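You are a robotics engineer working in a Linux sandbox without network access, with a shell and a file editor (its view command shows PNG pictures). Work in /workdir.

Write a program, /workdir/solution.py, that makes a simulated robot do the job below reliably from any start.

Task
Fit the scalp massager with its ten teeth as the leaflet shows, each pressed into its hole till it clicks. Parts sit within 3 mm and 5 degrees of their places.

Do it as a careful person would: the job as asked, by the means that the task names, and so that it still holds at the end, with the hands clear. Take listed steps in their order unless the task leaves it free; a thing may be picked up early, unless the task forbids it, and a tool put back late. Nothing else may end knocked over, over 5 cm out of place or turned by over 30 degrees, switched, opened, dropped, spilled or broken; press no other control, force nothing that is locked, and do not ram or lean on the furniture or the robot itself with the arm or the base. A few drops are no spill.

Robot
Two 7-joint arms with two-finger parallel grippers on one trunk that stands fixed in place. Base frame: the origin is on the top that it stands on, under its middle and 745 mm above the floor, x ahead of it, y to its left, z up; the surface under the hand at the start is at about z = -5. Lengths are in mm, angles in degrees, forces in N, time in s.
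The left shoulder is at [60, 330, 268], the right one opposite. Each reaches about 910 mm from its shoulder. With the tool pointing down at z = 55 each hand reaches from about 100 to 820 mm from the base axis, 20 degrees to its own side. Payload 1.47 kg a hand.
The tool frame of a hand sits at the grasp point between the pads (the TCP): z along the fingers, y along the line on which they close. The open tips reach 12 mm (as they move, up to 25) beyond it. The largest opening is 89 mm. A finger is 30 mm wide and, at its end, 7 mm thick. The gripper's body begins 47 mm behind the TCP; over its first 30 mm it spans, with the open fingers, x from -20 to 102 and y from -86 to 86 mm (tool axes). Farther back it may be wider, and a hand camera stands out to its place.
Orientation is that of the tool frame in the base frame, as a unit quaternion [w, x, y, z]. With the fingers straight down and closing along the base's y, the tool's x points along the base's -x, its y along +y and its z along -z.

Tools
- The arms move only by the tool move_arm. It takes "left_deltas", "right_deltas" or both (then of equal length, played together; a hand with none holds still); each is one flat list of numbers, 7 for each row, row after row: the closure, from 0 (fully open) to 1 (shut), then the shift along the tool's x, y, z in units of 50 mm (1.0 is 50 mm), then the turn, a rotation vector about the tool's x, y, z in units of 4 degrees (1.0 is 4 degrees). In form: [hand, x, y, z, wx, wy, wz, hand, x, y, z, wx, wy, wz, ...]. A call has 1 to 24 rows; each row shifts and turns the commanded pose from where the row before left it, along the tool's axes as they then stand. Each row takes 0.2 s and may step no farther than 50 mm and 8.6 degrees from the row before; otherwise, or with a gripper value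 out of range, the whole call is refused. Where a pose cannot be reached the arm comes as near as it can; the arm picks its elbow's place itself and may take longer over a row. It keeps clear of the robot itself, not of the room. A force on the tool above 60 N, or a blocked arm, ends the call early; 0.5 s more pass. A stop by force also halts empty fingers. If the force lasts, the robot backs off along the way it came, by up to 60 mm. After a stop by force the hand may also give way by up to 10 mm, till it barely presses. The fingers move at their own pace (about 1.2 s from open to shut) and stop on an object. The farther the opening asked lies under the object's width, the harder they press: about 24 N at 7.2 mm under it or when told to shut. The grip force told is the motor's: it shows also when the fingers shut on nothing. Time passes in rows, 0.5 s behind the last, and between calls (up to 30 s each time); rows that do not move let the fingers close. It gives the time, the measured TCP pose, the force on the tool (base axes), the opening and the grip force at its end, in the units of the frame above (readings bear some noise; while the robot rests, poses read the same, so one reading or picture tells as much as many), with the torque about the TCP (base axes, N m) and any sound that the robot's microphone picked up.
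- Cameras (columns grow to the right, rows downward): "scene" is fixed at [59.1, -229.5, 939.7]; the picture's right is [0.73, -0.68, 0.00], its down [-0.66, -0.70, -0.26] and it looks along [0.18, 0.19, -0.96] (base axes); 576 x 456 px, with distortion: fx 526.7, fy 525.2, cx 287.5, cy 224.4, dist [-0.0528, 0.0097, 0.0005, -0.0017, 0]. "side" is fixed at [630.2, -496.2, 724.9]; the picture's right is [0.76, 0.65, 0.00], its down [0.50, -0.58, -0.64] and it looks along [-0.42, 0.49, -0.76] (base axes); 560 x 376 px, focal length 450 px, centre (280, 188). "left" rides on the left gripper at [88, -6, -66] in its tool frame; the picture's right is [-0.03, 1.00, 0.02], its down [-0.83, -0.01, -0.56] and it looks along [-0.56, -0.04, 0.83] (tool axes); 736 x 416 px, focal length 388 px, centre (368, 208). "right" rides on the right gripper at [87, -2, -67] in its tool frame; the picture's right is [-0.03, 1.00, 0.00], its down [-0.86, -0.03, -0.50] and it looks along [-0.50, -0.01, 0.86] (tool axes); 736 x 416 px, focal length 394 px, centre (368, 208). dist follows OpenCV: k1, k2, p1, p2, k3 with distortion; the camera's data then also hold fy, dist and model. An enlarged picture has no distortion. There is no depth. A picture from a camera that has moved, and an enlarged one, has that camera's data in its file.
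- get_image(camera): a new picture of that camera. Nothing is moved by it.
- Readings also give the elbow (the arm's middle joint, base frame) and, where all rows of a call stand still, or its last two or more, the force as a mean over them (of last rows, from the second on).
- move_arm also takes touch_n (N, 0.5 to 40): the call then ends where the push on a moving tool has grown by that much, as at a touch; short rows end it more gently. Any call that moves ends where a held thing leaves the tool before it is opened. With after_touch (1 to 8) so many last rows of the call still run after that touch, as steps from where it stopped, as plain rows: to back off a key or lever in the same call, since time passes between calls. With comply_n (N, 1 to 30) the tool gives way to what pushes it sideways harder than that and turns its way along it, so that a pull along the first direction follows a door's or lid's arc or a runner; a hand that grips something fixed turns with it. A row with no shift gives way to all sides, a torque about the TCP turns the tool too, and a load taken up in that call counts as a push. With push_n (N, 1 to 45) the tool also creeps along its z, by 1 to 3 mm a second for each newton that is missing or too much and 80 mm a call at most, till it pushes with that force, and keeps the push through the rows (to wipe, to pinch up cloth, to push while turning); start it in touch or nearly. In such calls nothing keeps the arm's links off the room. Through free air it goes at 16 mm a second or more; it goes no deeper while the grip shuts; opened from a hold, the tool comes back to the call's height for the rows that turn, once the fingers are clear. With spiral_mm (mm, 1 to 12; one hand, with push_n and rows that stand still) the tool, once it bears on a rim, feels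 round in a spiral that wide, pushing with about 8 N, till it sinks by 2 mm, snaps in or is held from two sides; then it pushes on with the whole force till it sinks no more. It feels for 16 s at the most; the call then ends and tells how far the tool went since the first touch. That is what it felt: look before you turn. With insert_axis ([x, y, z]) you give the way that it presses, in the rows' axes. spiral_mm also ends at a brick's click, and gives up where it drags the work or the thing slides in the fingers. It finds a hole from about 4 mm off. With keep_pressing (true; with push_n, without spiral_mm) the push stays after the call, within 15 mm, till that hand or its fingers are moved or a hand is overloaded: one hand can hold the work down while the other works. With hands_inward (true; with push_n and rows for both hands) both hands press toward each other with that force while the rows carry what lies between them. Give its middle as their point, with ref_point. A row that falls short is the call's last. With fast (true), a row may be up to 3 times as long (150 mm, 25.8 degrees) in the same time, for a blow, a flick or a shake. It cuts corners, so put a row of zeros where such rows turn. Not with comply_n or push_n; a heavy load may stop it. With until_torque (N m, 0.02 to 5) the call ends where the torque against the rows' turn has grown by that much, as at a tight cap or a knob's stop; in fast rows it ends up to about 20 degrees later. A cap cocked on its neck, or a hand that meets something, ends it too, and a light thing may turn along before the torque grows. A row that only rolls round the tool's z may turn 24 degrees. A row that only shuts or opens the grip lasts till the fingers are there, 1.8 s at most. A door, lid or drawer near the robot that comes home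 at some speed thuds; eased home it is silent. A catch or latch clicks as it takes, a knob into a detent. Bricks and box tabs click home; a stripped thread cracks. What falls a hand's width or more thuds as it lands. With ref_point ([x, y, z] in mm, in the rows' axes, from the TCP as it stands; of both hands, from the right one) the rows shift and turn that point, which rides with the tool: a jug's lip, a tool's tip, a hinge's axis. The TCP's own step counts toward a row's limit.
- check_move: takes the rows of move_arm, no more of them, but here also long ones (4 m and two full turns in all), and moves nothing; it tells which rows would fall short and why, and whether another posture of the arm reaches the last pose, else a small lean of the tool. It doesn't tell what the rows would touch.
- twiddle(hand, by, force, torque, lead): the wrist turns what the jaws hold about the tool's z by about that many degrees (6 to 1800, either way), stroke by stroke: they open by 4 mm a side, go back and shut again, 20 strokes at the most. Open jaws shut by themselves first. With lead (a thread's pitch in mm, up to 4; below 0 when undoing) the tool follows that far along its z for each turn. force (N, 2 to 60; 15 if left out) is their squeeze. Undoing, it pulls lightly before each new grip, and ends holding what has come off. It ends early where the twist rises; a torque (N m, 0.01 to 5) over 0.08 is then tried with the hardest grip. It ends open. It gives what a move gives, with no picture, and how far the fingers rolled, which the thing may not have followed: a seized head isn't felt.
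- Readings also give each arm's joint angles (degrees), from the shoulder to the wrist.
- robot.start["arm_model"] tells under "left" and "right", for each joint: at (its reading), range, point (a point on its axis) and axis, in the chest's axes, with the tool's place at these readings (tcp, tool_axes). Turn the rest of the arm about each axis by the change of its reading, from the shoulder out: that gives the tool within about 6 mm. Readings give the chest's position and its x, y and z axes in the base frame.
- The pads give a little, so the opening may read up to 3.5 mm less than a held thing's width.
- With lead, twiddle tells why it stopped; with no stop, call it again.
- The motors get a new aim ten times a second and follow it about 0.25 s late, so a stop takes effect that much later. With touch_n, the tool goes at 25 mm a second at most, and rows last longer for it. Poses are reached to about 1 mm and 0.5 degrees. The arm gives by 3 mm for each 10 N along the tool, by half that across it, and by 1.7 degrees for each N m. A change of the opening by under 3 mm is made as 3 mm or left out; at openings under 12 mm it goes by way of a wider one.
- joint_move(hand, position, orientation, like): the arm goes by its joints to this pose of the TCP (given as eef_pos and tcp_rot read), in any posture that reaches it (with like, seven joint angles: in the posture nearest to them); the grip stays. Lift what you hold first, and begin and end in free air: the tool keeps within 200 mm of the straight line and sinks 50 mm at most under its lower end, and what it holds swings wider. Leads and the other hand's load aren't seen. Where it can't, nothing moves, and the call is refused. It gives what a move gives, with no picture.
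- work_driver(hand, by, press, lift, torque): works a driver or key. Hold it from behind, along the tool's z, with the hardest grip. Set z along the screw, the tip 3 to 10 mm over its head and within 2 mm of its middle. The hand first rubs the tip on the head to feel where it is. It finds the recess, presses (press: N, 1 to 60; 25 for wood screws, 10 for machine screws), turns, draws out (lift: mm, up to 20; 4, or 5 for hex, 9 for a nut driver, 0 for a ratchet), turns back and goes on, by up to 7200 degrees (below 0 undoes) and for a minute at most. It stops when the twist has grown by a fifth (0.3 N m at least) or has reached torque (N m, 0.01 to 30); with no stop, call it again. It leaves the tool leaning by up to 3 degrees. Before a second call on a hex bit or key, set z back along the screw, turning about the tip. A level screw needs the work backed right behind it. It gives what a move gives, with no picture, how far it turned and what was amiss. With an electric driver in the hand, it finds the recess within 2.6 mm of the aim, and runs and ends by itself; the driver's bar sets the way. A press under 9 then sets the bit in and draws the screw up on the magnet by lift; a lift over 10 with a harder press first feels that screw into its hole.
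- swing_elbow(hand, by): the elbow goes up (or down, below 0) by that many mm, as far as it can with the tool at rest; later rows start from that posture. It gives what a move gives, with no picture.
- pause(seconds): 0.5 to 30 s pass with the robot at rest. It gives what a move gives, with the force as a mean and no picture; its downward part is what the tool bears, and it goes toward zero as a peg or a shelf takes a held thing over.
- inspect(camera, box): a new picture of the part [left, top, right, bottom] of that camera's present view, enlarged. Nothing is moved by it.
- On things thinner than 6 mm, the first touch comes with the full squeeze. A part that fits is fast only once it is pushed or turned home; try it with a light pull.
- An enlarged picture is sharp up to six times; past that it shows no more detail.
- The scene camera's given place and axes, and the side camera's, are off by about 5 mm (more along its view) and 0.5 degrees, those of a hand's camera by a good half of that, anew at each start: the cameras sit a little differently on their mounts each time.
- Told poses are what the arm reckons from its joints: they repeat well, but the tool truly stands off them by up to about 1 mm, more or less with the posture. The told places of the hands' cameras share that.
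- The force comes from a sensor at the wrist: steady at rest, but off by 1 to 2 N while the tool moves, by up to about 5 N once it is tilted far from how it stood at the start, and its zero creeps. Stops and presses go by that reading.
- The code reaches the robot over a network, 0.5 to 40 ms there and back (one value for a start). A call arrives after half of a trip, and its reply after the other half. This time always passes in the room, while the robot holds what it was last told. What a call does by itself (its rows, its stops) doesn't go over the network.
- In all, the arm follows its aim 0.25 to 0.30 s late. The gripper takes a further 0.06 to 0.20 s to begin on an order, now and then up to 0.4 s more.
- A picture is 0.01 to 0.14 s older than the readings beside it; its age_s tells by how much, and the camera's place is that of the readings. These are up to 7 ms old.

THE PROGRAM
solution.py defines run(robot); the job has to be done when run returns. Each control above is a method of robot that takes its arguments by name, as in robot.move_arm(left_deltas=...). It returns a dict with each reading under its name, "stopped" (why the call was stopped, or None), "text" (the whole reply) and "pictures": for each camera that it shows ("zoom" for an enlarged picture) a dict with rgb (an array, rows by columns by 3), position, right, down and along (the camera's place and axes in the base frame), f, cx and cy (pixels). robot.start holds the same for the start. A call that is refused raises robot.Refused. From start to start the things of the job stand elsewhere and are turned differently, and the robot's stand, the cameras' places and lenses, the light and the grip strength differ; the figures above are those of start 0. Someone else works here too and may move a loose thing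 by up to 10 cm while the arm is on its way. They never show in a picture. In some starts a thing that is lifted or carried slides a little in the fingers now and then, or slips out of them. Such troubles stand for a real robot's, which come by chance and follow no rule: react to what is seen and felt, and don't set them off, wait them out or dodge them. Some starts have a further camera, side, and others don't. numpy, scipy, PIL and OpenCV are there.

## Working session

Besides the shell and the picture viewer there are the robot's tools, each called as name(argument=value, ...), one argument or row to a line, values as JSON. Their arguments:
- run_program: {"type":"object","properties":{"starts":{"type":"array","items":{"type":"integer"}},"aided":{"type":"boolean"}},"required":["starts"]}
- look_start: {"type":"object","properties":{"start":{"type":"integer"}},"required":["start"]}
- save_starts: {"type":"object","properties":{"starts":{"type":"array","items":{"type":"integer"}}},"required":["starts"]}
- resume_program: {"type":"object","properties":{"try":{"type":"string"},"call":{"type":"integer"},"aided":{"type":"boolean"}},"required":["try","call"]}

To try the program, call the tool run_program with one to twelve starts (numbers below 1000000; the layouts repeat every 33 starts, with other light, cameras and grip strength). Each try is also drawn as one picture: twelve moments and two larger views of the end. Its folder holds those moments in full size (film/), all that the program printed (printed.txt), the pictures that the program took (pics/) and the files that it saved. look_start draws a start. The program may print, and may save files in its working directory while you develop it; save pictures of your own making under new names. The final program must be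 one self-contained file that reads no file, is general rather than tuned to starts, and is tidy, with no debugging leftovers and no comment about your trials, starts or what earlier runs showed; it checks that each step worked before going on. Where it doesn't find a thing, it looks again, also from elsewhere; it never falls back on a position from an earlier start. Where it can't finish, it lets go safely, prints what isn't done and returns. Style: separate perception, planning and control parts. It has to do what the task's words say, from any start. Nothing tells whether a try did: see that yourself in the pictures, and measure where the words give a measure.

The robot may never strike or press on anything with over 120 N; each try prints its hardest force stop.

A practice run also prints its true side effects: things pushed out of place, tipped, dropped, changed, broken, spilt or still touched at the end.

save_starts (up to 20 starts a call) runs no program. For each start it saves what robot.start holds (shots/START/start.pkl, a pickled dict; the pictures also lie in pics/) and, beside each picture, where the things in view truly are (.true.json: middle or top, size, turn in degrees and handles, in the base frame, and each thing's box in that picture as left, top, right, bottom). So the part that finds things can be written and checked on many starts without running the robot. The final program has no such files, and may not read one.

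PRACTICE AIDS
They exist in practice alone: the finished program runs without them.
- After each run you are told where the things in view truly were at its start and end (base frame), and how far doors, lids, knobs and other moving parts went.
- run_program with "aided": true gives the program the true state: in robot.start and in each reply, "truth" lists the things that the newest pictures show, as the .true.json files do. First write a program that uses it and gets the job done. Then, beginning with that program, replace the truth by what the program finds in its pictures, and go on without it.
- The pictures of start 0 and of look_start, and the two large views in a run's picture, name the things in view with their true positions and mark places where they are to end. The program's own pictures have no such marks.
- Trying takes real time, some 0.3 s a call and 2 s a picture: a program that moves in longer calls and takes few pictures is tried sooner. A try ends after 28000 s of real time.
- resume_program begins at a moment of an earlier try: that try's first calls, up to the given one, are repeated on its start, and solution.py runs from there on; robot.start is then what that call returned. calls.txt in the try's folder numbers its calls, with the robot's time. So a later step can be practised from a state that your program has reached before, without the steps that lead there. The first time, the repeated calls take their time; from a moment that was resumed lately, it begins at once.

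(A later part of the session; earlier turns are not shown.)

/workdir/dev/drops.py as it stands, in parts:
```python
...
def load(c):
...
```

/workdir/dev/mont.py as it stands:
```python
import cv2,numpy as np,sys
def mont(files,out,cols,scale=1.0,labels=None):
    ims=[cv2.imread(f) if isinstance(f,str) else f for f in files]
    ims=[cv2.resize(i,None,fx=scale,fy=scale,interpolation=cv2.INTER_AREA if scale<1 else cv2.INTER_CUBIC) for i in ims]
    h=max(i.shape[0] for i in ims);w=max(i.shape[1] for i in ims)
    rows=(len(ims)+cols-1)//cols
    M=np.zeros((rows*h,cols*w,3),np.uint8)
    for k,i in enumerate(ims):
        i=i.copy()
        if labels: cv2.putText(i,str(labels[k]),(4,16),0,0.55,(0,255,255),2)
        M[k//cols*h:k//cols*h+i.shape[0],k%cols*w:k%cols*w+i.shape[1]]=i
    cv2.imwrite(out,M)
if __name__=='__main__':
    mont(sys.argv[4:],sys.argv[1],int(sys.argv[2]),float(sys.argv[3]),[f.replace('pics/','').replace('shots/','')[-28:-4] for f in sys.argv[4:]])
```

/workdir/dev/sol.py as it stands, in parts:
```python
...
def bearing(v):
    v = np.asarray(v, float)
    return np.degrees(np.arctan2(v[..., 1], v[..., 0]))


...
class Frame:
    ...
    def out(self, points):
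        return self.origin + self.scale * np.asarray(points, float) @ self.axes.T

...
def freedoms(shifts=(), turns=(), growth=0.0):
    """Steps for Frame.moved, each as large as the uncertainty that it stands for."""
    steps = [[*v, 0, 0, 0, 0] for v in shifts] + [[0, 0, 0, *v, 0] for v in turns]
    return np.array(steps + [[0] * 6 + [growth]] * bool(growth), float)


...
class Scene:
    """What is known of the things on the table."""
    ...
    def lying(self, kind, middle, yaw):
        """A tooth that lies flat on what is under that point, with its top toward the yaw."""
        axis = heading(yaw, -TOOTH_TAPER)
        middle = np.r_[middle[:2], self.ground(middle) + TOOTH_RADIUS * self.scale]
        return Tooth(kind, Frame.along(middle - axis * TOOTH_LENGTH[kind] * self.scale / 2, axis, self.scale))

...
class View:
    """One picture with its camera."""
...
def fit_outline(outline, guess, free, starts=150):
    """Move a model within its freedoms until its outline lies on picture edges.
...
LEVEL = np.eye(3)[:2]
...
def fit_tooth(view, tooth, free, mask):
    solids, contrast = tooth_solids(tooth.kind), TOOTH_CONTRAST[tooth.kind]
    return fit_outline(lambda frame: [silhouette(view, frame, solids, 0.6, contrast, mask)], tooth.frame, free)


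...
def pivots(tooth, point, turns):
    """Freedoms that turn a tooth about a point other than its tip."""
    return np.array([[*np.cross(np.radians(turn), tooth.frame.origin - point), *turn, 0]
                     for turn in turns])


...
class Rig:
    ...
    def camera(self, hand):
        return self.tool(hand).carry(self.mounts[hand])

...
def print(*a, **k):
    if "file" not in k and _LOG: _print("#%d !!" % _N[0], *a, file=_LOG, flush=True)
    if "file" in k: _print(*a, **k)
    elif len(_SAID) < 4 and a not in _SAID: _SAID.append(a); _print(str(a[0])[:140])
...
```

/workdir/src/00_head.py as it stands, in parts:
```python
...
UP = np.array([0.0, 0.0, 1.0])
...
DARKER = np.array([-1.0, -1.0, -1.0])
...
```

run_program(
  starts=[412,413,414,415,416,417,418,419,420,421,422,423],
)

```text
start 412: the program ran to its end; ended at 724 s after 485 calls; force stops 0; side effects: none; picture: runs/044_start412/film.png
truly, at the start (base frame, mm): long wooden tooth middle [276.0, 14.0, 25.0], turned 73.0 degrees; medium wooden tooth middle [192.0, 384.0, 22.0], turned 88.0 degrees; short wooden tooth middle [166.0, 337.0, -5.0], turned -160.0 degrees; medium wooden tooth middle [320.0, 5.0, 22.0], turned 70.0 degrees; long wooden tooth middle [211.0, 423.0, 25.0], turned -47.0 degrees; long wooden tooth middle [291.0, -27.0, 25.0], turned -26.0 degrees; medium wooden tooth middle [256.0, 426.0, 22.0], turned 173.0 degrees; short wooden tooth middle [232.0, 22.0, 18.0], turned 125.0 degrees; medium wooden tooth middle [236.0, 387.0, 22.0], turned 153.0 degrees; long wooden tooth middle [247.0, -19.0, 25.0], turned 39.0 degrees; leaflet middle [460.0, 249.0, 115.0], turned -72.0 degrees; tooth rack middle [273.0, -5.0, -1.0], turned -101.0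 degrees; orange rice basket middle [15.0, 783.0, 11.0], turned -118.0 degrees; small steel beaker middle [100.0, 815.0, 18.0], turned -48.0 degrees; muslin middle [197.0, 682.0, 11.0], its own corners [[282.0, 637.0, -9.0], [243.0, 746.0, -8.0], [140.0, 728.0, -9.0], [178.0, 553.0, -9.0]], 21% lying open; wooden massager back middle [246.0, 201.0, 2.0], turned -94.0 degrees
truly, at the end (base frame, mm): long wooden tooth middle [266.0, 272.0, 27.0], turned 84.0 degrees; medium wooden tooth middle [239.0, 230.0, 23.0], turned -8.0 degrees; short wooden tooth middle [263.0, 237.0, 19.0], turned -48.0 degrees; medium wooden tooth middle [265.0, 255.0, 23.0], turned 127.0 degrees; long wooden tooth middle [238.0, 212.0, 27.0], turned 174.0 degrees; long wooden tooth middle [261.0, 201.0, 27.0], turned -120.0 degrees; medium wooden tooth middle [262.0, 219.0, 23.0], turned 46.0 degrees; short wooden tooth middle [241.0, 247.0, 19.0], turned 135.0 degrees; medium wooden tooth middle [242.0, 265.0, 23.0], turned 162.0 degrees; long wooden tooth middle [243.0, 283.0, 27.0], turned 47.0 degrees; wooden massager back middle [249.0, 199.0, 2.0], turned -94.0 degrees; green rubber mat middle [246.0, 200.0, -8.0], turned -94.0 degrees; leaflet middle [460.0, 249.0, 115.0], turned -72.0 degrees; yellow coarse sieve middle [-106.0, 767.0, 2.0], turned -26.0 degrees; tooth rack middle [273.0, -5.0, -1.0], turned -101.0 degrees; tooth rack middle [211.0, 442.0, -1.0], turned -88.0 degrees
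All ten teeth have clicked home.

start 413: the program ran to its end; ended at 1143 s after 704 calls; force stops 0; side effects: none; picture: runs/044_start413/film.png
truly, at the start (base frame, mm): long wooden tooth middle [173.0, -108.0, 30.0], turned 43.0 degrees; medium wooden tooth middle [174.0, 322.0, 26.0], turned -21.0 degrees; short wooden tooth middle [276.0, 340.0, -1.0], turned 61.0 degrees; medium wooden tooth middle [188.0, 279.0, 26.0], turned 8.0 degrees; long wooden tooth middle [219.0, 312.0, 30.0], turned -138.0 degrees; long wooden tooth middle [234.0, 269.0, 30.0], turned -57.0 degrees; medium wooden tooth middle [143.0, -143.0, 26.0], turned -90.0 degrees; short wooden tooth middle [150.0, 345.0, -1.0], turned 164.0 degrees; medium wooden tooth middle [127.0, -100.0, 26.0], turned -118.0 degrees; long wooden tooth middle [265.0, 302.0, 30.0], turned 117.0 degrees; small steel beaker middle [255.0, 734.0, 19.0], turned -123.0 degrees; leaflet middle [410.0, -7.0, 135.0], turned -93.0 degrees; muslin middle [306.0, 570.0, 15.0], its own corners [[370.0, 499.0, -6.0], [372.0, 614.0, -5.0], [269.0, 632.0, -6.0], [244.0, 456.0, -6.0]], 21% lying open; orange rice basket middle [130.0, 727.0, 13.0], turned -68.0 degrees; teal soaking cup middle [231.0, 845.0, 17.0], turned -45.0 degrees; yellow coarse sieve middle [94.0, 812.0, 7.0], turned -97.0 degrees
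truly, at the end (base frame, mm): long wooden tooth middle [186.0, 61.0, 32.0], turned -23.0 degrees; medium wooden tooth middle [169.0, 94.0, 28.0], turned -124.0 degrees; short wooden tooth middle [195.0, 97.0, 24.0], turned 105.0 degrees; medium wooden tooth middle [178.0, 130.0, 28.0], turned -83.0 degrees; long wooden tooth middle [165.0, 76.0, 32.0], turned 119.0 degrees; long wooden tooth middle [183.0, 148.0, 32.0], turned -175.0 degrees; medium wooden tooth middle [191.0, 79.0, 28.0], turned 121.0 degrees; short wooden tooth middle [174.0, 112.0, 24.0], turned 152.0 degrees; medium wooden tooth middle [200.0, 115.0, 28.0], turned 92.0 degrees; long wooden tooth middle [204.0, 133.0, 32.0], turned 14.0 degrees; wooden massager back middle [174.0, 61.0, 6.0], turned -104.0 degrees; green rubber mat middle [171.0, 62.0, -4.0], turned -101.0 degrees; leaflet middle [410.0, -7.0, 135.0], turned -93.0 degrees; tooth rack middle [124.0, -119.0, 3.0], turned -100.0 degrees; yellow coarse sieve middle [94.0, 812.0, 7.0], turned -97.0 degrees; tooth rack middle [254.0, 301.0, 3.0], turned -102.0 degrees
At hole 5 of the far row: the peg did not find its hole.
All ten teeth have clicked home.

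start 414: the program ran to its end; ended at 990 s after 588 calls; force stops 0; side effects: none; picture: runs/044_start414/film.png
truly, at the start (base frame, mm): long wooden tooth middle [178.0, -106.0, 30.0], turned -24.0 degrees; medium wooden tooth middle [199.0, 374.0, 26.0], turned 67.0 degrees; short wooden tooth middle [239.0, 411.0, -4.0], turned 76.0 degrees; medium wooden tooth middle [270.0, 322.0, 26.0], turned 80.0 degrees; long wooden tooth middle [164.0, -58.0, 30.0], turned -38.0 degrees; long wooden tooth middle [300.0, 362.0, 30.0], turned 147.0 degrees; medium wooden tooth middle [214.0, -71.0, 26.0], turned 131.0 degrees; short wooden tooth middle [192.0, 303.0, -4.0], turned 173.0 degrees; medium wooden tooth middle [219.0, 329.0, 26.0], turned -176.0 degrees; long wooden tooth middle [249.0, 368.0, 30.0], turned 149.0 degrees; leaflet middle [458.0, 13.0, 131.0], turned -83.0 degrees; orange rice basket middle [184.0, 778.0, 11.0], turned -65.0 degrees; yellow coarse sieve middle [82.0, 872.0, 3.0], turned -118.0 degrees; small steel beaker middle [293.0, 774.0, 18.0], turned -106.0 degrees; wooden massager back middle [212.0, 146.0, 3.0], turned -101.0 degrees; green rubber mat middle [212.0, 145.0, -7.0], turned -101.0 degrees
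truly, at the end (base frame, mm): long wooden tooth middle [202.0, 162.0, 32.0], turned 176.0 degrees; medium wooden tooth middle [206.0, 182.0, 27.0], turned -53.0 degrees; short wooden tooth middle [234.0, 187.0, 23.0], turned 155.0 degrees; medium wooden tooth middle [230.0, 167.0, 27.0], turned -21.0 degrees; long wooden tooth middle [242.0, 227.0, 32.0], turned -166.0 degrees; long wooden tooth middle [226.0, 147.0, 32.0], turned 32.0 degrees; medium wooden tooth middle [238.0, 207.0, 27.0], turned 16.0 degrees; short wooden tooth middle [210.0, 202.0, 23.0], turned 169.0 degrees; medium wooden tooth middle [214.0, 222.0, 27.0], turned 96.0 degrees; long wooden tooth middle [217.0, 242.0, 32.0], turned 33.0 degrees; wooden massager back middle [212.0, 146.0, 3.0], turned -101.0 degrees; green rubber mat middle [212.0, 145.0, -7.0], turned -101.0 degrees; tooth rack middle [252.0, 382.0, 1.0], turned -97.0 degrees; leaflet middle [458.0, 13.0, 131.0], turned -83.0 degrees; tooth rack middle [159.0, -79.0, 1.0], turned -105.0 degrees; yellow coarse sieve middle [82.0, 872.0, 3.0], turned -118.0 degrees
At hole 3 of the near row: the fingers did not get the loose tooth.
All ten teeth have clicked home.

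start 415: the program ran to its end; ended at 710 s after 479 calls; force stops 0; side effects: none; picture: runs/044_start415/film.png
truly, at the start (base frame, mm): long wooden tooth middle [176.0, -104.0, 26.0], turned -121.0 degrees; medium wooden tooth middle [325.0, 323.0, 23.0], turned 70.0 degrees; short wooden tooth middle [209.0, 263.0, -4.0], turned -68.0 degrees; medium wooden tooth middle [263.0, -79.0, 23.0], turned 7.0 degrees; long wooden tooth middle [280.0, 325.0, 26.0], turned -166.0 degrees; long wooden tooth middle [252.0, -121.0, 26.0], turned -177.0 degrees; medium wooden tooth middle [301.0, 287.0, 23.0], turned -5.0 degrees; short wooden tooth middle [201.0, 334.0, -4.0], turned -99.0 degrees; medium wooden tooth middle [220.0, -91.0, 23.0], turned -22.0 degrees; long wooden tooth middle [208.0, -134.0, 26.0], turned -94.0 degrees; leaflet middle [482.0, -27.0, 117.0], turned -100.0 degrees; wooden massager back middle [279.0, 106.0, 2.0], turned -92.0 degrees; green rubber mat middle [279.0, 105.0, -7.0], turned -92.0 degrees; muslin middle [326.0, 590.0, 12.0], its own corners [[399.0, 529.0, -8.0], [385.0, 643.0, -7.0], [281.0, 647.0, -8.0], [280.0, 469.0, -8.0]], 21% lying open; tooth rack middle [279.0, 307.0, 0.0], turned -92.0 degrees; tooth rack middle [225.0, -109.0, 0.0], turned -74.0 degrees
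truly, at the end (base frame, mm): long wooden tooth middle [297.0, 107.0, 27.0], turned 54.0 degrees; medium wooden tooth middle [277.0, 171.0, 24.0], turned -7.0 degrees; short wooden tooth middle [299.0, 143.0, 20.0], turned -56.0 degrees; medium wooden tooth middle [300.0, 161.0, 24.0], turned 38.0 degrees; long wooden tooth middle [274.0, 117.0, 27.0], turned 101.0 degrees; long wooden tooth middle [301.0, 178.0, 27.0], turned -147.0 degrees; medium wooden tooth middle [275.0, 135.0, 24.0], turned -78.0 degrees; short wooden tooth middle [276.0, 153.0, 20.0], turned -76.0 degrees; medium wooden tooth middle [298.0, 125.0, 24.0], turned -174.0 degrees; long wooden tooth middle [278.0, 188.0, 27.0], turned 113.0 degrees; wooden massager back middle [285.0, 104.0, 2.0], turned -93.0 degrees; green rubber mat middle [279.0, 105.0, -7.0], turned -92.0 degrees; tooth rack middle [279.0, 307.0, 0.0], turned -92.0 degrees; leaflet middle [482.0, -27.0, 117.0], turned -100.0 degrees; tooth rack middle [225.0, -109.0, 0.0], turned -74.0 degrees
All ten teeth have clicked home.

start 416: the program ran to its end; ended at 493 s after 376 calls; force stops 0; side effects: none; picture: runs/044_start416/film.png
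truly, at the start (base frame, mm): long wooden tooth middle [297.0, 32.0, 36.0], turned 41.0 degrees; medium wooden tooth middle [331.0, -379.0, 32.0], turned 8.0 degrees; short wooden tooth middle [318.0, 76.0, 28.0], turned 4.0 degrees; medium wooden tooth middle [219.0, 65.0, 32.0], turned -2.0 degrees; long wooden tooth middle [268.0, 70.0, 36.0], turned -98.0 degrees; long wooden tooth middle [380.0, -371.0, 36.0], turned -142.0 degrees; medium wooden tooth middle [349.0, -334.0, 32.0], turned 70.0 degrees; short wooden tooth middle [179.0, 45.0, 2.0], turned -81.0 degrees; medium wooden tooth middle [398.0, -326.0, 32.0], turned -69.0 degrees; long wooden tooth middle [300.0, -342.0, 36.0], turned 138.0 degrees; leaflet middle [537.0, -239.0, 127.0], turned -78.0 degrees; tooth rack middle [270.0, 50.0, 7.0], turned -84.0 degrees; wooden massager back middle [310.0, -155.0, 10.0], turned -79.0 degrees; green rubber mat middle [311.0, -156.0, -1.0], turned -79.0 degrees; tooth rack middle [352.0, -355.0, 7.0], turned -81.0 degrees
truly, at the end (base frame, mm): long wooden tooth middle [307.0, -72.0, 37.0], turned -129.0 degrees; medium wooden tooth middle [291.0, -125.0, 33.0], turned -56.0 degrees; short wooden tooth middle [287.0, -106.0, 29.0], turned -30.0 degrees; medium wooden tooth middle [318.0, -130.0, 33.0], turned -81.0 degrees; long wooden tooth middle [279.0, -67.0, 37.0], turned 109.0 degrees; long wooden tooth middle [322.0, -149.0, 37.0], turned 139.0 degrees; medium wooden tooth middle [283.0, -87.0, 33.0], turned -158.0 degrees; short wooden tooth middle [315.0, -111.0, 29.0], turned 146.0 degrees; medium wooden tooth middle [311.0, -91.0, 33.0], turned -30.0 degrees; long wooden tooth middle [295.0, -145.0, 37.0], turned 59.0 degrees; wooden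 massager back middle [310.0, -155.0, 10.0], turned -79.0 degrees; green rubber mat middle [311.0, -156.0, -1.0], turned -79.0 degrees; tooth rack middle [270.0, 50.0, 7.0], turned -84.0 degrees; leaflet middle [537.0, -239.0, 127.0], turned -78.0 degrees; tooth rack middle [352.0, -355.0, 7.0], turned -81.0 degrees; muslin middle [257.0, 333.0, 18.0], its own corners [[344.0, 293.0, -2.0], [299.0, 399.0, -1.0], [198.0, 375.0, -2.0], [244.0, 203.0, -2.0]], 21% lying open
All ten teeth have clicked home.

start 417: the program ran to its end; ended at 1378 s after 792 calls; force stops 0; side effects: none; picture: runs/044_start417/film.png
truly, at the start (base frame, mm): long wooden tooth middle [266.0, 328.0, 34.0], turned -170.0 degrees; medium wooden tooth middle [273.0, 282.0, 30.0], turned 113.0 degrees; short wooden tooth middle [340.0, 265.0, 2.0], turned -103.0 degrees; medium wooden tooth middle [309.0, 310.0, 30.0], turned 29.0 degrees; long wooden tooth middle [208.0, -119.0, 34.0], turned 41.0 degrees; long wooden tooth middle [222.0, 346.0, 34.0], turned 146.0 degrees; medium wooden tooth middle [167.0, -95.0, 30.0], turned 67.0 degrees; short wooden tooth middle [219.0, 270.0, 2.0], turned 162.0 degrees; medium wooden tooth middle [168.0, -141.0, 30.0], turned 168.0 degrees; long wooden tooth middle [229.0, 300.0, 34.0], turned -161.0 degrees; leaflet middle [434.0, -27.0, 124.0], turned -92.0 degrees; tooth rack middle [258.0, 310.0, 7.0], turned -112.0 degrees; wooden massager back middle [232.0, 99.0, 9.0], turned -111.0 degrees; green rubber mat middle [231.0, 98.0, -1.0], turned -111.0 degrees; tooth rack middle [158.0, -112.0, 7.0], turned -120.0 degrees; muslin middle [375.0, 577.0, 18.0], its own corners [[438.0, 504.0, -2.0], [442.0, 619.0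, -1.0], [339.0, 640.0, -2.0], [310.0, 464.0, -2.0]], 21% lying open
truly, at the end (base frame, mm): long wooden tooth middle [244.0, 98.0, 36.0], turned 41.0 degrees; medium wooden tooth middle [245.0, 168.0, 32.0], turned 145.0 degrees; short wooden tooth middle [258.0, 133.0, 28.0], turned 60.0 degrees; medium wooden tooth middle [251.0, 116.0, 32.0], turned -84.0 degrees; long wooden tooth middle [271.0, 168.0, 36.0], turned 52.0 degrees; long wooden tooth middle [251.0, 186.0, 36.0], turned -155.0 degrees; medium wooden tooth middle [264.0, 151.0, 32.0], turned 17.0 degrees; short wooden tooth middle [238.0, 151.0, 28.0], turned 78.0 degrees; medium wooden tooth middle [231.0, 133.0, 32.0], turned 14.0 degrees; long wooden tooth middle [225.0, 116.0, 36.0], turned 87.0 degrees; wooden massager back middle [231.0, 99.0, 9.0], turned -111.0 degrees; green rubber mat middle [231.0, 98.0, -1.0], turned -111.0 degrees; leaflet middle [434.0, -27.0, 124.0], turned -92.0 degrees; tooth rack middle [272.0, 345.0, 7.0], turned -114.0 degrees; tooth rack middle [158.0, -112.0, 7.0], turned -120.0 degrees; muslin middle [375.0, 577.0, 18.0], its own corners [[438.0, 504.0, -2.0], [442.0, 619.0, -1.0], [339.0, 640.0, -2.0], [310.0, 464.0, -2.0]], 21% lying open
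At hole 2 of the near row: the left arm was stopped on its way (stopped in row 15 (left hand): the held thing left the tool; the commanded pose is now the measured one).
At hole 2 of the near row: the tooth slipped out of the fingers.
At hole 1 of the near row: the left arm was stopped on its way (stopped in row 7 (left hand): the held thing left the tool; the commanded pose is now the measured one).
At hole 1 of the near row: the tooth slipped out of the fingers.
At hole 1 of the near row: the loose tooth is not where it was.
At hole 1 of the near row: the loose tooth is not where it was.
At hole 1 of the near row: the loose tooth points another way.
At hole 1 of the near row: the loose tooth points another way.
At hole 1 of the near row: the loose tooth points another way.
At hole 1 of the near row: the loose tooth points another way.
All ten teeth have clicked home.

start 418: the program ran to its end; ended at 742 s after 484 calls; force stops 0; side effects: none; picture: runs/044_start418/film.png
truly, at the start (base frame, mm): long wooden tooth middle [298.0, 9.0, 38.0], turned -52.0 degrees; medium wooden tooth middle [323.0, -32.0, 34.0], turned 122.0 degrees; short wooden tooth middle [281.0, 340.0, 5.0], turned 85.0 degrees; medium wooden tooth middle [308.0, 427.0, 34.0], turned -129.0 degrees; long wooden tooth middle [210.0, 413.0, 38.0], turned 102.0 degrees; long wooden tooth middle [347.0, 9.0, 38.0], turned -2.0 degrees; medium wooden tooth middle [289.0, 383.0, 34.0], turned -59.0 degrees; short wooden tooth middle [310.0, 327.0, 5.0], turned -82.0 degrees; medium wooden tooth middle [259.0, 420.0, 34.0], turned 53.0 degrees; long wooden tooth middle [240.0, 376.0, 38.0], turned -150.0 degrees; yellow coarse sieve middle [1.0, 804.0, 11.0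], turned -85.0 degrees; orange rice basket middle [81.0, 858.0, 20.0], turned -37.0 degrees; tooth rack middle [298.0, -12.0, 9.0], turned -90.0 degrees; leaflet middle [552.0, 203.0, 128.0], turned -83.0 degrees; wooden massager back middle [280.0, 183.0, 12.0], turned -90.0 degrees; green rubber mat middle [280.0, 182.0, 2.0], turned -90.0 degrees
truly, at the end (base frame, mm): long wooden tooth middle [295.0, 265.0, 39.0], turned -142.0 degrees; medium wooden tooth middle [295.0, 246.0, 35.0], turned -59.0 degrees; short wooden tooth middle [269.0, 236.0, 31.0], turned 14.0 degrees; medium wooden tooth middle [294.0, 206.0, 35.0], turned 108.0 degrees; long wooden tooth middle [268.0, 197.0, 39.0], turned -19.0 degrees; long wooden tooth middle [294.0, 187.0, 39.0], turned -108.0 degrees; medium wooden tooth middle [269.0, 256.0, 35.0], turned -133.0 degrees; short wooden tooth middle [294.0, 226.0, 31.0], turned -16.0 degrees; medium wooden tooth middle [268.0, 217.0, 35.0], turned -68.0 degrees; long wooden tooth middle [269.0, 275.0, 39.0], turned -107.0 degrees; wooden massager back middle [281.0, 184.0, 12.0], turned -91.0 degrees; green rubber mat middle [280.0, 182.0, 2.0], turned -90.0 degrees; yellow coarse sieve middle [1.0, 804.0, 11.0], turned -85.0 degrees; tooth rack middle [262.0, 400.0, 9.0], turned -82.0 degrees; tooth rack middle [298.0, -12.0, 9.0], turned -90.0 degrees; orange rice basket middle [81.0, 858.0, 20.0], turned -37.0 degrees
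All ten teeth have clicked home.

start 419: the program ran to its end; ended at 606 s after 420 calls; force stops 0; side effects: none; picture: runs/044_start419/film.png
truly, at the start (base frame, mm): long wooden tooth middle [168.0, 174.0, 33.0], turned -161.0 degrees; medium wooden tooth middle [214.0, 161.0, 29.0], turned -1.0 degrees; short wooden tooth middle [56.0, -157.0, 25.0], turned -104.0 degrees; medium wooden tooth middle [109.0, -219.0, 29.0], turned -82.0 degrees; long wooden tooth middle [100.0, -173.0, 33.0], turned -74.0 degrees; long wooden tooth middle [247.0, 192.0, 33.0], turned 171.0 degrees; medium wooden tooth middle [156.0, 218.0, 29.0], turned -147.0 degrees; short wooden tooth middle [119.0, 233.0, 1.0], turned 82.0 degrees; medium wooden tooth middle [201.0, 205.0, 29.0], turned 10.0 degrees; long wooden tooth middle [145.0, -190.0, 33.0], turned 114.0 degrees; leaflet middle [400.0, 59.0, 122.0], turned -108.0 degrees; muslin middle [270.0, 483.0, 17.0], its own corners [[335.0, 412.0, -4.0], [336.0, 528.0, -3.0], [233.0, 545.0, -4.0], [209.0, 369.0, -4.0]], 21% lying open; tooth rack middle [196.0, 186.0, 5.0], turned -106.0 degrees
truly, at the end (base frame, mm): long wooden tooth middle [146.0, 17.0, 34.0], turned 156.0 degrees; medium wooden tooth middle [157.0, 72.0, 30.0], turned 63.0 degrees; short wooden tooth middle [131.0, 68.0, 26.0], turned -132.0 degrees; medium wooden tooth middle [127.0, 50.0, 30.0], turned 178.0 degrees; long wooden tooth middle [124.0, 31.0, 34.0], turned -72.0 degrees; long wooden tooth middle [161.0, 91.0, 34.0], turned -141.0 degrees; medium wooden tooth middle [135.0, 86.0, 30.0], turned -24.0 degrees; short wooden tooth middle [153.0, 54.0, 26.0], turned 5.0 degrees; medium wooden tooth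 middle [150.0, 35.0, 30.0], turned -90.0 degrees; long wooden tooth middle [138.0, 105.0, 34.0], turned 132.0 degrees; wooden massager back middle [133.0, 16.0, 8.0], turned -101.0 degrees; green rubber mat middle [130.0, 12.0, -2.0], turned -102.0 degrees; tooth rack middle [235.0, 191.0, 5.0], turned -105.0 degrees; tooth rack middle [94.0, -192.0, 5.0], turned -110.0 degrees; leaflet middle [400.0, 59.0, 122.0], turned -108.0 degrees
All ten teeth have clicked home.

start 420: the program ran to its end; ended at 560 s after 394 calls; force stops 0; side effects: none; picture: runs/044_start420/film.png
truly, at the start (base frame, mm): long wooden tooth middle [202.0, 102.0, 36.0], turned 175.0 degrees; medium wooden tooth middle [168.0, -354.0, 31.0], turned 47.0 degrees; short wooden tooth middle [238.0, 2.0, 2.0], turned -9.0 degrees; medium wooden tooth middle [250.0, 95.0, 31.0], turned -58.0 degrees; long wooden tooth middle [265.0, -347.0, 36.0], turned -103.0 degrees; long wooden tooth middle [243.0, -390.0, 36.0], turned 10.0 degrees; medium wooden tooth middle [220.0, 58.0, 31.0], turned 153.0 degrees; short wooden tooth middle [172.0, 65.0, 27.0], turned -80.0 degrees; medium wooden tooth middle [216.0, -351.0, 31.0], turned 78.0 degrees; long wooden tooth middle [195.0, -393.0, 36.0], turned -67.0 degrees; leaflet middle [476.0, -112.0, 121.0], turned -109.0 degrees; wooden massager back middle [203.0, -152.0, 9.0], turned -89.0 degrees; green rubber mat middle [203.0, -153.0, -1.0], turned -89.0 degrees; tooth rack middle [218.0, -371.0, 7.0], turned -86.0 degrees; tooth rack middle [199.0, 82.0, 7.0], turned -98.0 degrees
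truly, at the end (base frame, mm): long wooden tooth middle [216.0, -71.0, 36.0], turned -50.0 degrees; medium wooden tooth middle [191.0, -119.0, 32.0], turned 150.0 degrees; short wooden tooth middle [216.0, -110.0, 28.0], turned -4.0 degrees; medium wooden tooth middle [216.0, -129.0, 32.0], turned -116.0 degrees; long wooden tooth middle [216.0, -148.0, 36.0], turned 1.0 degrees; long wooden tooth middle [191.0, -62.0, 36.0], turned 114.0 degrees; medium wooden tooth middle [216.0, -90.0, 32.0], turned 4.0 degrees; short wooden tooth middle [191.0, -100.0, 28.0], turned -125.0 degrees; medium wooden tooth middle [191.0, -81.0, 32.0], turned 167.0 degrees; long wooden tooth middle [191.0, -139.0, 36.0], turned 50.0 degrees; wooden massager back middle [204.0, -152.0, 9.0], turned -90.0 degrees; green rubber mat middle [203.0, -153.0, -1.0], turned -89.0 degrees; tooth rack middle [199.0, 82.0, 7.0], turned -98.0 degrees; tooth rack middle [218.0, -371.0, 7.0], turned -86.0 degrees; leaflet middle [476.0, -112.0, 121.0], turned -109.0 degrees
All ten teeth have clicked home.

start 421: the program ran to its end; ended at 931 s after 581 calls; force stops 0; side effects: none; picture: runs/044_start421/film.png
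truly, at the start (base frame, mm): long wooden tooth middle [174.0, 200.0, 31.0], turned -61.0 degrees; medium wooden tooth middle [55.0, -172.0, 27.0], turned -36.0 degrees; short wooden tooth middle [180.0, 269.0, -2.0], turned -180.0 degrees; medium wooden tooth middle [153.0, -168.0, 27.0], turned -9.0 degrees; long wooden tooth middle [150.0, 241.0, 31.0], turned -158.0 degrees; long wooden tooth middle [130.0, -210.0, 31.0], turned -128.0 degrees; medium wooden tooth middle [199.0, 240.0, 27.0], turned -45.0 degrees; short wooden tooth middle [225.0, 105.0, -2.0], turned -63.0 degrees; medium wooden tooth middle [81.0, -212.0, 27.0], turned 10.0 degrees; long wooden tooth middle [104.0, -170.0, 31.0], turned -153.0 degrees; leaflet middle [352.0, 109.0, 133.0], turned -99.0 degrees; muslin middle [215.0, 511.0, 14.0], its own corners [[285.0, 446.0, -6.0], [276.0, 561.0, -6.0], [172.0, 570.0, -6.0], [163.0, 392.0, -6.0]], 21% lying open; wooden massager back middle [115.0, 31.0, 5.0], turned -97.0 degrees; green rubber mat middle [115.0, 30.0, -5.0], turned -97.0 degrees; tooth rack middle [150.0, 220.0, 3.0], turned -91.0 degrees; small steel beaker middle [133.0, 658.0, 18.0], turned -83.0 degrees
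truly, at the end (base frame, mm): long wooden tooth middle [139.0, 108.0, 32.0], turned -98.0 degrees; medium wooden tooth middle [113.0, 102.0, 28.0], turned -171.0 degrees; short wooden tooth middle [110.0, 82.0, 24.0], turned 172.0 degrees; medium wooden tooth middle [137.0, 88.0, 28.0], turned -171.0 degrees; long wooden tooth middle [105.0, 44.0, 32.0], turned -31.0 degrees; long wooden tooth middle [115.0, 121.0, 32.0], turned 70.0 degrees; medium wooden tooth middle [131.0, 50.0, 28.0], turned -143.0 degrees; short wooden tooth middle [134.0, 69.0, 24.0], turned 22.0 degrees; medium wooden tooth middle [107.0, 63.0, 28.0], turned -105.0 degrees; long wooden tooth middle [129.0, 31.0, 32.0], turned 80.0 degrees; wooden massager back middle [115.0, 29.0, 5.0], turned -98.0 degrees; green rubber mat middle [115.0, 30.0, -5.0], turned -97.0 degrees; yellow coarse sieve middle [-69.0, 743.0, 5.0], turned -96.0 degrees; tooth rack middle [150.0, 220.0, 3.0], turned -91.0 degrees; leaflet middle [352.0, 109.0, 133.0], turned -99.0 degrees; tooth rack middle [105.0, -190.0, 3.0], turned -88.0 degrees
All ten teeth have clicked home.

start 422: the program ran to its end; ended at 753 s after 465 calls; force stops 0; side effects: none; picture: runs/044_start422/film.png
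truly, at the start (base frame, mm): long wooden tooth middle [215.0, 318.0, 32.0], turned 3.0 degrees; medium wooden tooth middle [252.0, -63.0, 28.0], turned 175.0 degrees; short wooden tooth middle [337.0, 305.0, -3.0], turned -122.0 degrees; medium wooden tooth middle [265.0, 307.0, 28.0], turned -116.0 degrees; long wooden tooth middle [250.0, 355.0, 32.0], turned -84.0 degrees; long wooden tooth middle [225.0, -105.0, 32.0], turned 91.0 degrees; medium wooden tooth middle [173.0, -103.0, 28.0], turned 3.0 degrees; short wooden tooth middle [149.0, -59.0, 23.0], turned -157.0 degrees; medium wooden tooth middle [201.0, -61.0, 28.0], turned 110.0 degrees; long wooden tooth middle [301.0, 342.0, 32.0], turned -92.0 degrees; leaflet middle [469.0, 98.0, 118.0], turned -91.0 degrees; muslin middle [326.0, 594.0, 13.0], its own corners [[395.0, 528.0, -8.0], [389.0, 643.0, -7.0], [285.0, 654.0, -8.0], [272.0, 476.0, -8.0]], 21% lying open; small steel beaker middle [255.0, 734.0, 19.0], turned -89.0 degrees; wooden massager back middle [216.0, 116.0, 4.0], turned -98.0 degrees; tooth rack middle [245.0, 334.0, 2.0], turned -104.0 degrees; green rubber mat middle [216.0, 115.0, -6.0], turned -98.0 degrees
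truly, at the end (base frame, mm): long wooden tooth middle [207.0, 132.0, 33.0], turned -96.0 degrees; medium wooden tooth middle [241.0, 178.0, 29.0], turned -164.0 degrees; short wooden tooth middle [238.0, 158.0, 25.0], turned -83.0 degrees; medium wooden tooth middle [216.0, 192.0, 29.0], turned 175.0 degrees; long wooden tooth middle [219.0, 213.0, 33.0], turned 161.0 degrees; long wooden tooth middle [244.0, 198.0, 33.0], turned -54.0 degrees; medium wooden tooth middle [210.0, 152.0, 29.0], turned -124.0 degrees; short wooden tooth middle [213.0, 172.0, 25.0], turned 105.0 degrees; medium wooden tooth middle [235.0, 138.0, 29.0], turned -80.0 degrees; long wooden tooth middle [232.0, 117.0, 33.0], turned 154.0 degrees; wooden massager back middle [218.0, 116.0, 4.0], turned -99.0 degrees; green rubber mat middle [216.0, 115.0, -6.0], turned -98.0 degrees; tooth rack middle [245.0, 334.0, 2.0], turned -104.0 degrees; leaflet middle [469.0, 98.0, 118.0], turned -91.0 degrees; tooth rack middle [200.0, -83.0, 2.0], turned -93.0 degrees
All ten teeth have clicked home.

start 423: the program ran to its end; ended at 933 s after 610 calls; force stops 0; side effects: none; picture: runs/044_start423/film.png
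truly, at the start (base frame, mm): long wooden tooth middle [210.0, -8.0, 37.0], turned -93.0 degrees; medium wooden tooth middle [246.0, 439.0, 33.0], turned -145.0 degrees; short wooden tooth middle [258.0, 392.0, 4.0], turned -8.0 degrees; medium wooden tooth middle [150.0, 419.0, 33.0], turned -124.0 degrees; long wooden tooth middle [198.0, 429.0, 37.0], turned -62.0 degrees; long wooden tooth middle [166.0, 464.0, 37.0], turned -77.0 degrees; medium wooden tooth middle [224.0, 37.0, 33.0], turned 34.0 degrees; short wooden tooth middle [89.0, 454.0, 4.0], turned -97.0 degrees; medium wooden tooth middle [258.0, 3.0, 33.0], turned 127.0 degrees; long wooden tooth middle [214.0, 474.0, 37.0], turned 101.0 degrees; leaflet middle [487.0, 181.0, 131.0], turned -89.0 degrees; orange rice basket middle [4.0, 811.0, 19.0], turned -125.0 degrees; muslin middle [191.0, 723.0, 20.0], its own corners [[275.0, 678.0, 0.0], [238.0, 787.0, 0.0], [135.0, 769.0, 0.0], [171.0, 595.0, 0.0]], 21% lying open; small steel beaker middle [46.0, 883.0, 26.0], turned -53.0 degrees; tooth rack middle [253.0, 23.0, 9.0], turned 104.0 degrees; yellow coarse sieve middle [-102.0, 805.0, 10.0], turned -73.0 degrees
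truly, at the end (base frame, mm): long wooden tooth middle [248.0, 313.0, 38.0], turned -163.0 degrees; medium wooden tooth middle [223.0, 301.0, 34.0], turned -65.0 degrees; short wooden tooth middle [251.0, 274.0, 30.0], turned -70.0 degrees; medium wooden tooth middle [227.0, 262.0, 34.0], turned -24.0 degrees; long wooden tooth middle [228.0, 243.0, 38.0], turned -179.0 degrees; long wooden tooth middle [222.0, 320.0, 38.0], turned -71.0 degrees; medium wooden tooth middle [249.0, 294.0, 34.0], turned 40.0 degrees; short wooden tooth middle [225.0, 282.0, 30.0], turned 111.0 degrees; medium wooden tooth middle [253.0, 255.0, 34.0], turned 57.0 degrees; long wooden tooth middle [255.0, 236.0, 38.0], turned -48.0 degrees; wooden massager back middle [242.0, 231.0, 11.0], turned -85.0 degrees; green rubber mat middle [242.0, 230.0, 1.0], turned -85.0 degrees; tooth rack middle [194.0, 449.0, 9.0], turned 102.0 degrees; leaflet middle [487.0, 181.0, 131.0], turned -89.0 degrees; tooth rack middle [253.0, 23.0, 9.0], turned 104.0 degrees; yellow coarse sieve middle [-102.0, 805.0, 10.0], turned -73.0 degrees
At hole 3 of the near row: the left arm was stopped on its way (stopped in row 14 (left hand): the held thing left the tool; the commanded pose is now the measured one).
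At hole 3 of the near row: the tooth slipped out of the fingers.
At hole 4 of the near row: the left arm was stopped on its way (stopped in row 5 (left hand): the held thing left the tool; the commanded pose is now the measured one).
At hole 4 of the near row: the tooth slipped out of the fingers.
All ten teeth have clicked home.
```

View /workdir/runs/044_start417/film.png

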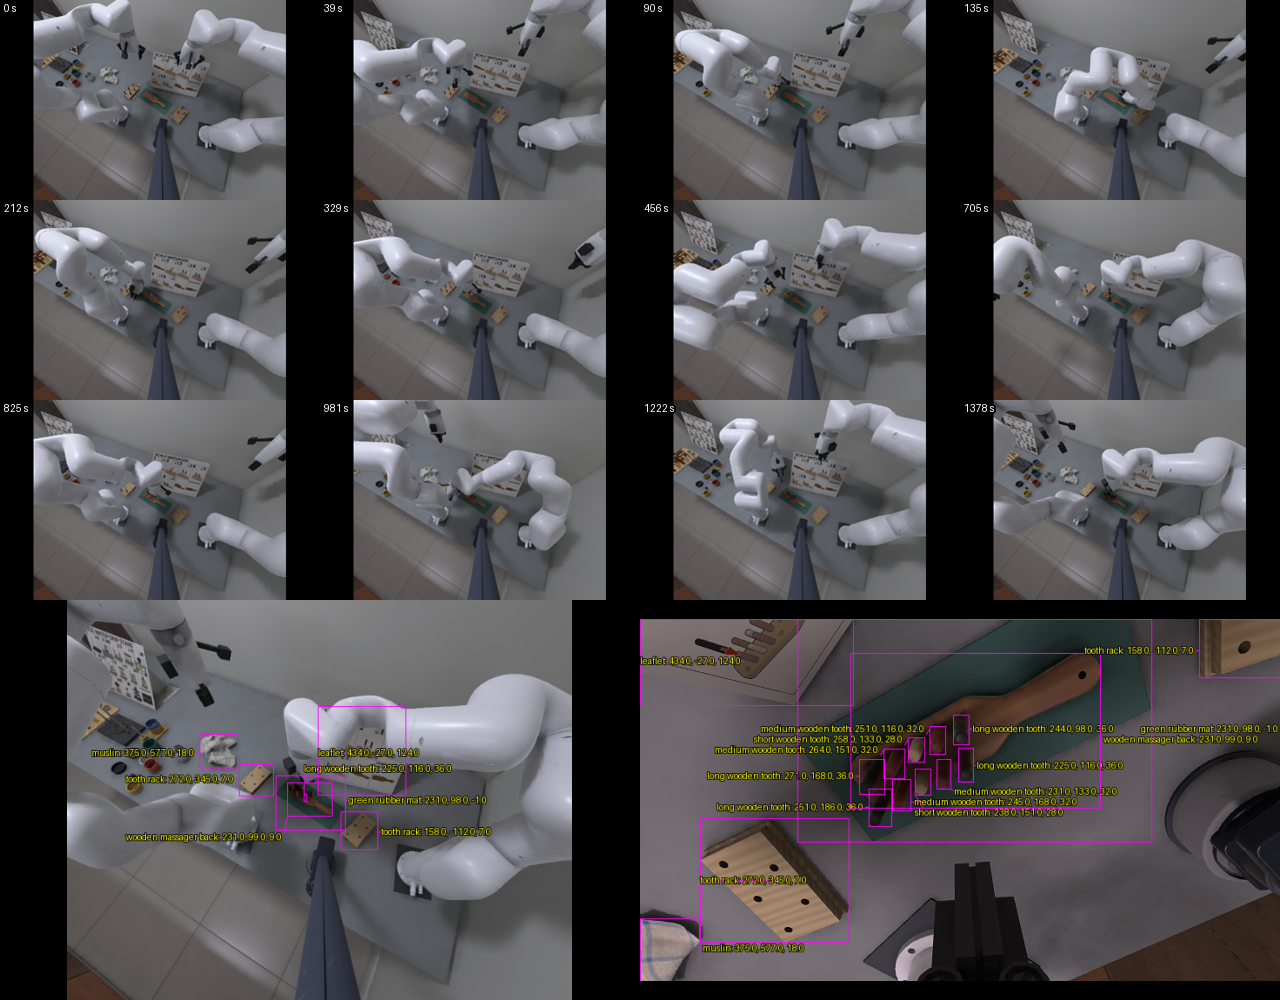

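```bash
cd /workdir/dev; cat > endcheck.py <<'E'
import sys,numpy as np
from scipy.optimize import minimize_scalar
LEN=dict(L=55,M=47,S=39); ORDER='LMSMLLMSML'
H=[(k,np.array([f+19*i,y,8-9+LEN[k]/2])) for f,y in((-79.1,12.5),(-88.6,-12.5)) for i,k in enumerate('LMSML')]
for line in sys.stdin:
    v=list(map(float,line.split())); s,T,m,a=v[0],np.reshape(v[1:31],(10,3)),np.array(v[31:34]),np.radians(v[34])
    R=np.array([[np.cos(a),-np.sin(a),0],[np.sin(a),np.cos(a),0],[0,0,1]]); P=(T-m)@R
    def errs(k): return [min(((np.linalg.norm(p-k*h),j,p[2]-k*h[2]) for j,(kk,h) in enumerate(H) if kk==kind)) for p,kind in zip(P,ORDER)]
    k=minimize_scalar(lambda k:sum(e[0]**2 for e in errs(k)),bounds=(.88,1.12),method='bounded').x; E=errs(k)
    print(int(s),'scale %.2f'%k,'holes',len({e[1] for e in E}),'max off %.1f'%max(e[0] for e in E),'max dz %.1f'%max(abs(e[2]) for e in E))
E
python endcheck.py <<'E'
412 266 272 27 239 230 23 263 237 19 265 255 23 238 212 27 261 201 27 262 219 23 241 247 19 242 265 23 243 283 27 249 199 2 -94
413 186 61 32 169 94 28 195 97 24 178 130 28 165 76 32 183 148 32 191 79 28 174 112 24 200 115 28 204 133 32 174 61 6 -104
414 202 162 32 206 182 27 234 187 23 230 167 27 242 227 32 226 147 32 238 207 27 210 202 23 214 222 27 217 242 32 212 146 3 -101
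415 297 107 27 277 171 24 299 143 20 300 161 24 274 117 27 301 178 27 275 135 24 276 153 20 298 125 24 278 188 27 285 104 2 -93
416 307 -72 37 291 -125 33 287 -106 29 318 -130 33 279 -67 37 322 -149 37 283 -87 33 315 -111 29 311 -91 33 295 -145 37 310 -155 10 -79
417 244 98 36 245 168 32 258 133 28 251 116 32 271 168 36 251 186 36 264 151 32 238 151 28 231 133 32 225 116 36 231 99 9 -111
418 295 265 39 295 246 35 269 236 31 294 206 35 268 197 39 294 187 39 269 256 35 294 226 31 268 217 35 269 275 39 281 184 12 -91
419 146 17 34 157 72 30 131 68 26 127 50 30 124 31 34 161 91 34 135 86 30 153 54 26 150 35 30 138 105 34 133 16 8 -101
420 216 -71 36 191 -119 32 216 -110 28 216 -129 32 216 -148 36 191 -62 36 216 -90 32 191 -100 28 191 -81 32 191 -139 36 204 -152 9 -90
421 139 108 32 113 102 28 110 82 24 137 88 28 105 44 32 115 121 32 131 50 28 134 69 24 107 63 28 129 31 32 115 29 5 -98
422 207 132 33 241 178 29 238 158 25 216 192 29 219 213 33 244 198 33 210 152 29 213 172 25 235 138 29 232 117 33 218 116 4 -99
423 248 313 38 223 301 34 251 274 30 227 262 34 228 243 38 222 320 38 249 294 34 225 282 30 253 255 34 255 236 38 242 231 11 -85
E
ls ../runs/044_start417/pics | grep png | tail -75 | tr '\n' ' '
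```

```text
412 scale 0.94 holes 10 max off 0.7 max dz 0.4
413 scale 0.98 holes 10 max off 0.6 max dz 0.1
414 scale 1.08 holes 10 max off 1.0 max dz 0.4
415 scale 0.95 holes 10 max off 1.0 max dz 0.6
416 scale 1.04 holes 10 max off 1.0 max dz 0.5
417 scale 1.00 holes 10 max off 1.4 max dz 0.4
418 scale 1.03 holes 10 max off 0.8 max dz 0.2
419 scale 0.99 holes 10 max off 1.1 max dz 0.4
420 scale 1.02 holes 10 max off 1.1 max dz 0.1
421 scale 1.03 holes 10 max off 1.1 max dz 0.2
422 scale 1.08 holes 10 max off 1.0 max dz 1.0
423 scale 1.02 holes 10 max off 0.9 max dz 0.2
453_zoom.png 454_zoom.png 456_zoom.png 457_zoom.png 473_zoom.png 497_zoom.png 504_zoom.png 505_zoom.png 507_zoom.png 508_zoom.png 514_zoom.png 515_zoom.png 523_zoom.png 538_zoom.png 545_zoom.png 546_zoom.png 548_zoom.png 549_zoom.png 559_zoom.png 572_zoom.png 585_left.png 586_zoom.png 591_zoom.png 595_left.png 596_zoom.png 597_zoom.png 598_zoom.png 599_zoom.png 600_zoom.png 603_left.png 606_left.png 609_left.png 612_zoom.png 615_zoom.png 618_zoom.png 624_zoom.png 628_left.png 629_zoom.png 630_zoom.png 631_zoom.png 632_zoom.png 633_zoom.png 636_left.png 639_left.png 642_left.png 645_zoom.png 648_zoom.png 656_zoom.png 663_zoom.png 672_zoom.png 678_left.png 679_zoom.png 680_zoom.png 681_zoom.png 685_zoom.png 706_zoom.png 712_right.png 713_zoom.png 714_zoom.png 723_zoom.png 738_zoom.png 755_zoom.png 765_zoom.png 771_zoom.png 782_zoom.png 783_zoom.png 785_zoom.png 786_zoom.png 796_zoom.png 818_zoom.png 825_zoom.png 826_zoom.png 828_zoom.png 829_zoom.png 839_zoom.png 
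```

```bash
cd /workdir/runs/044_start417/pics; python /workdir/dev/mont.py /workdir/dev/m417.png 3 0.5 586_zoom.png 591_zoom.png 624_zoom.png 663_zoom.png 672_zoom.png 685_zoom.png 706_zoom.png 723_zoom.png 738_zoom.png 755_zoom.png 765_zoom.png 771_zoom.png
```

```text
(no output)
```

View /workdir/dev/m417.png

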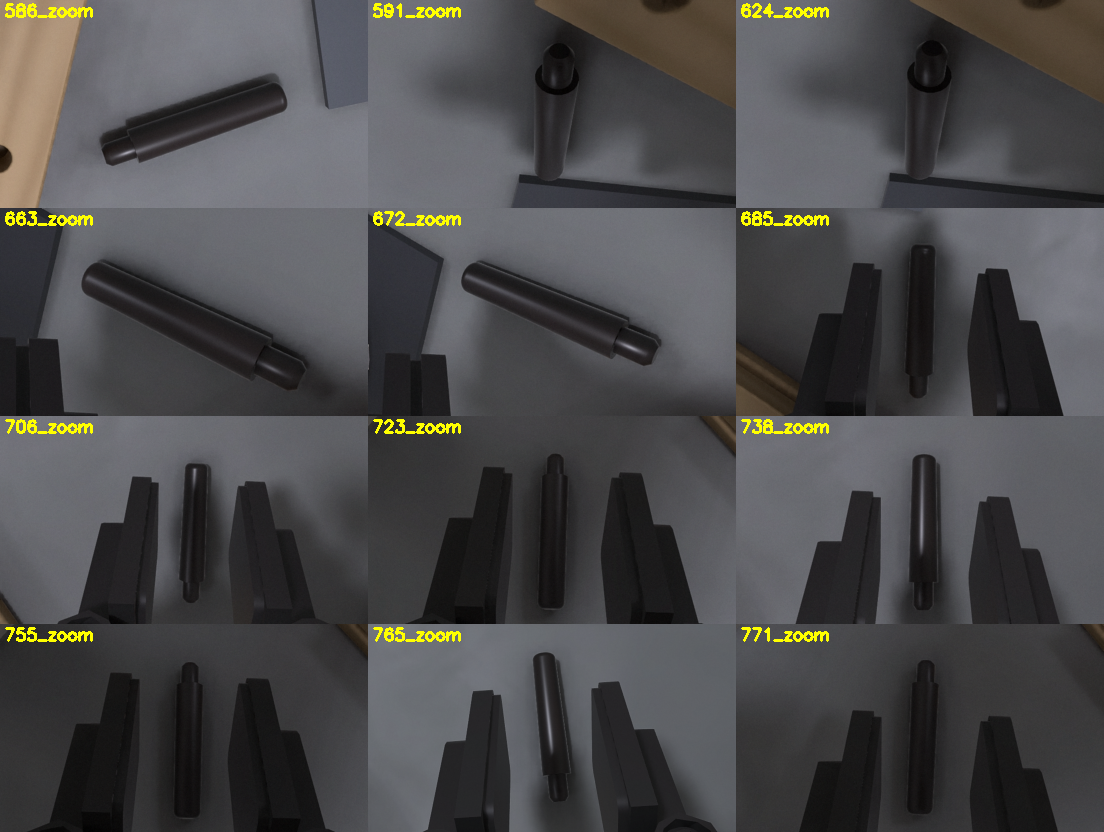

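```bash
cd /workdir/dev; cat > t67.py <<'E'
from rl import *
import json
D='/workdir/runs/044_start417/pics/'
def V(n):
    j=json.load(open(D+'%d_zoom.json'%n)); j=j.get('camera',j) if isinstance(j.get('camera'),dict) else j
    return View(dict(j,rgb=cv2.imread(D+'%d_zoom.png'%n)[...,::-1].copy()))
sc=Scene(-3.0,1.0)
# peg tip and top in the montage's half-size pixels
C={586:((104,155),(286,96)),591:((192,48),(181,176)),663:((303,170),(84,66)),672:((289,144),(95,64)),685:((182,188),(187,38)),706:((191,185),(197,48)),723:((187,38),(183,192)),738:((187,193),(188,39)),755:((190,39),(187,193)),765:((190,176),(176,30)),771:((190,37),(186,190))}
def at(v,p):
    r=v.camera.axes@np.r_[(np.array(p)*2-v.centre)/v.focal,1]; return v.camera.origin+r*(2-v.camera.origin[2])/r[2]
for n,(a,b) in C.items():
    v=V(n); A,B=at(v,a),at(v,b); out=[]
    for yaw in (bearing(B-A),bearing(A-B)):
        g=sc.lying('long',(A+B)/2,yaw)
        free=np.vstack([freedoms([*2*LEVEL,0.4*UP]),pivots(g,g.middle,[5*UP])])
        f=fit_tooth(v,g,free,v.blocked)
        e=fit_outline(partial(tooth_contours,v,'long',DARKER,v.blocked,4),f.frame,0.3*free,40)
        out.append('all %.2f | ends %.2f %s'%(f.support,e.support,np.round(e.parts,2)))
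    print(n,'len %.1f'%np.linalg.norm(A-B),'  RIGHT',out[0],'  WRONG',out[1])
E
python t67.py
```

```text
586 len 55.0   RIGHT all 0.62 | ends 0.63 [0.5 0.9 0.6]   WRONG all 0.51 | ends 0.43 [0.3 0.4 0.6]
591 len 60.1   RIGHT all 0.55 | ends 0.55 [0.7 0.2 0.6]   WRONG all 0.42 | ends 0.36 [0.2 0.5 0.4]
663 len 56.2   RIGHT all 0.60 | ends 0.62 [0.6 0.9 0.6]   WRONG all 0.51 | ends 0.48 [0.5 0.5 0.5]
672 len 56.3   RIGHT all 0.60 | ends 0.62 [0.5 0.9 0.6]   WRONG all 0.50 | ends 0.48 [0.5 0.5 0.5]
685 len 54.7   RIGHT all 0.56 | ends 0.58 [0.6 0.7 0.5]   WRONG all 0.55 | ends 0.49 [0.5 0.3 0.6]
706 len 55.1   RIGHT all 0.59 | ends 0.63 [0.6 0.8 0.5]   WRONG all 0.54 | ends 0.49 [0.5 0.4 0.6]
723 len 55.0   RIGHT all 0.51 | ends 0.48 [0.3 0.8 0.5]   WRONG all 0.53 | ends 0.44 [0.3 0.4 0.6]
738 len 54.6   RIGHT all 0.63 | ends 0.66 [0.6 0.9 0.6]   WRONG all 0.52 | ends 0.47 [0.4 0.3 0.6]
755 len 54.6   RIGHT all 0.52 | ends 0.48 [0.3 0.8 0.5]   WRONG all 0.52 | ends 0.44 [0.5 0.  0.6]
765 len 52.4   RIGHT all 0.53 | ends 0.48 [0.3 0.9 0.6]   WRONG all 0.50 | ends 0.40 [0.2 0.4 0.6]
771 len 54.8   RIGHT all 0.54 | ends 0.55 [0.4 0.8 0.5]   WRONG all 0.54 | ends 0.48 [0.5 0.2 0.6]
```

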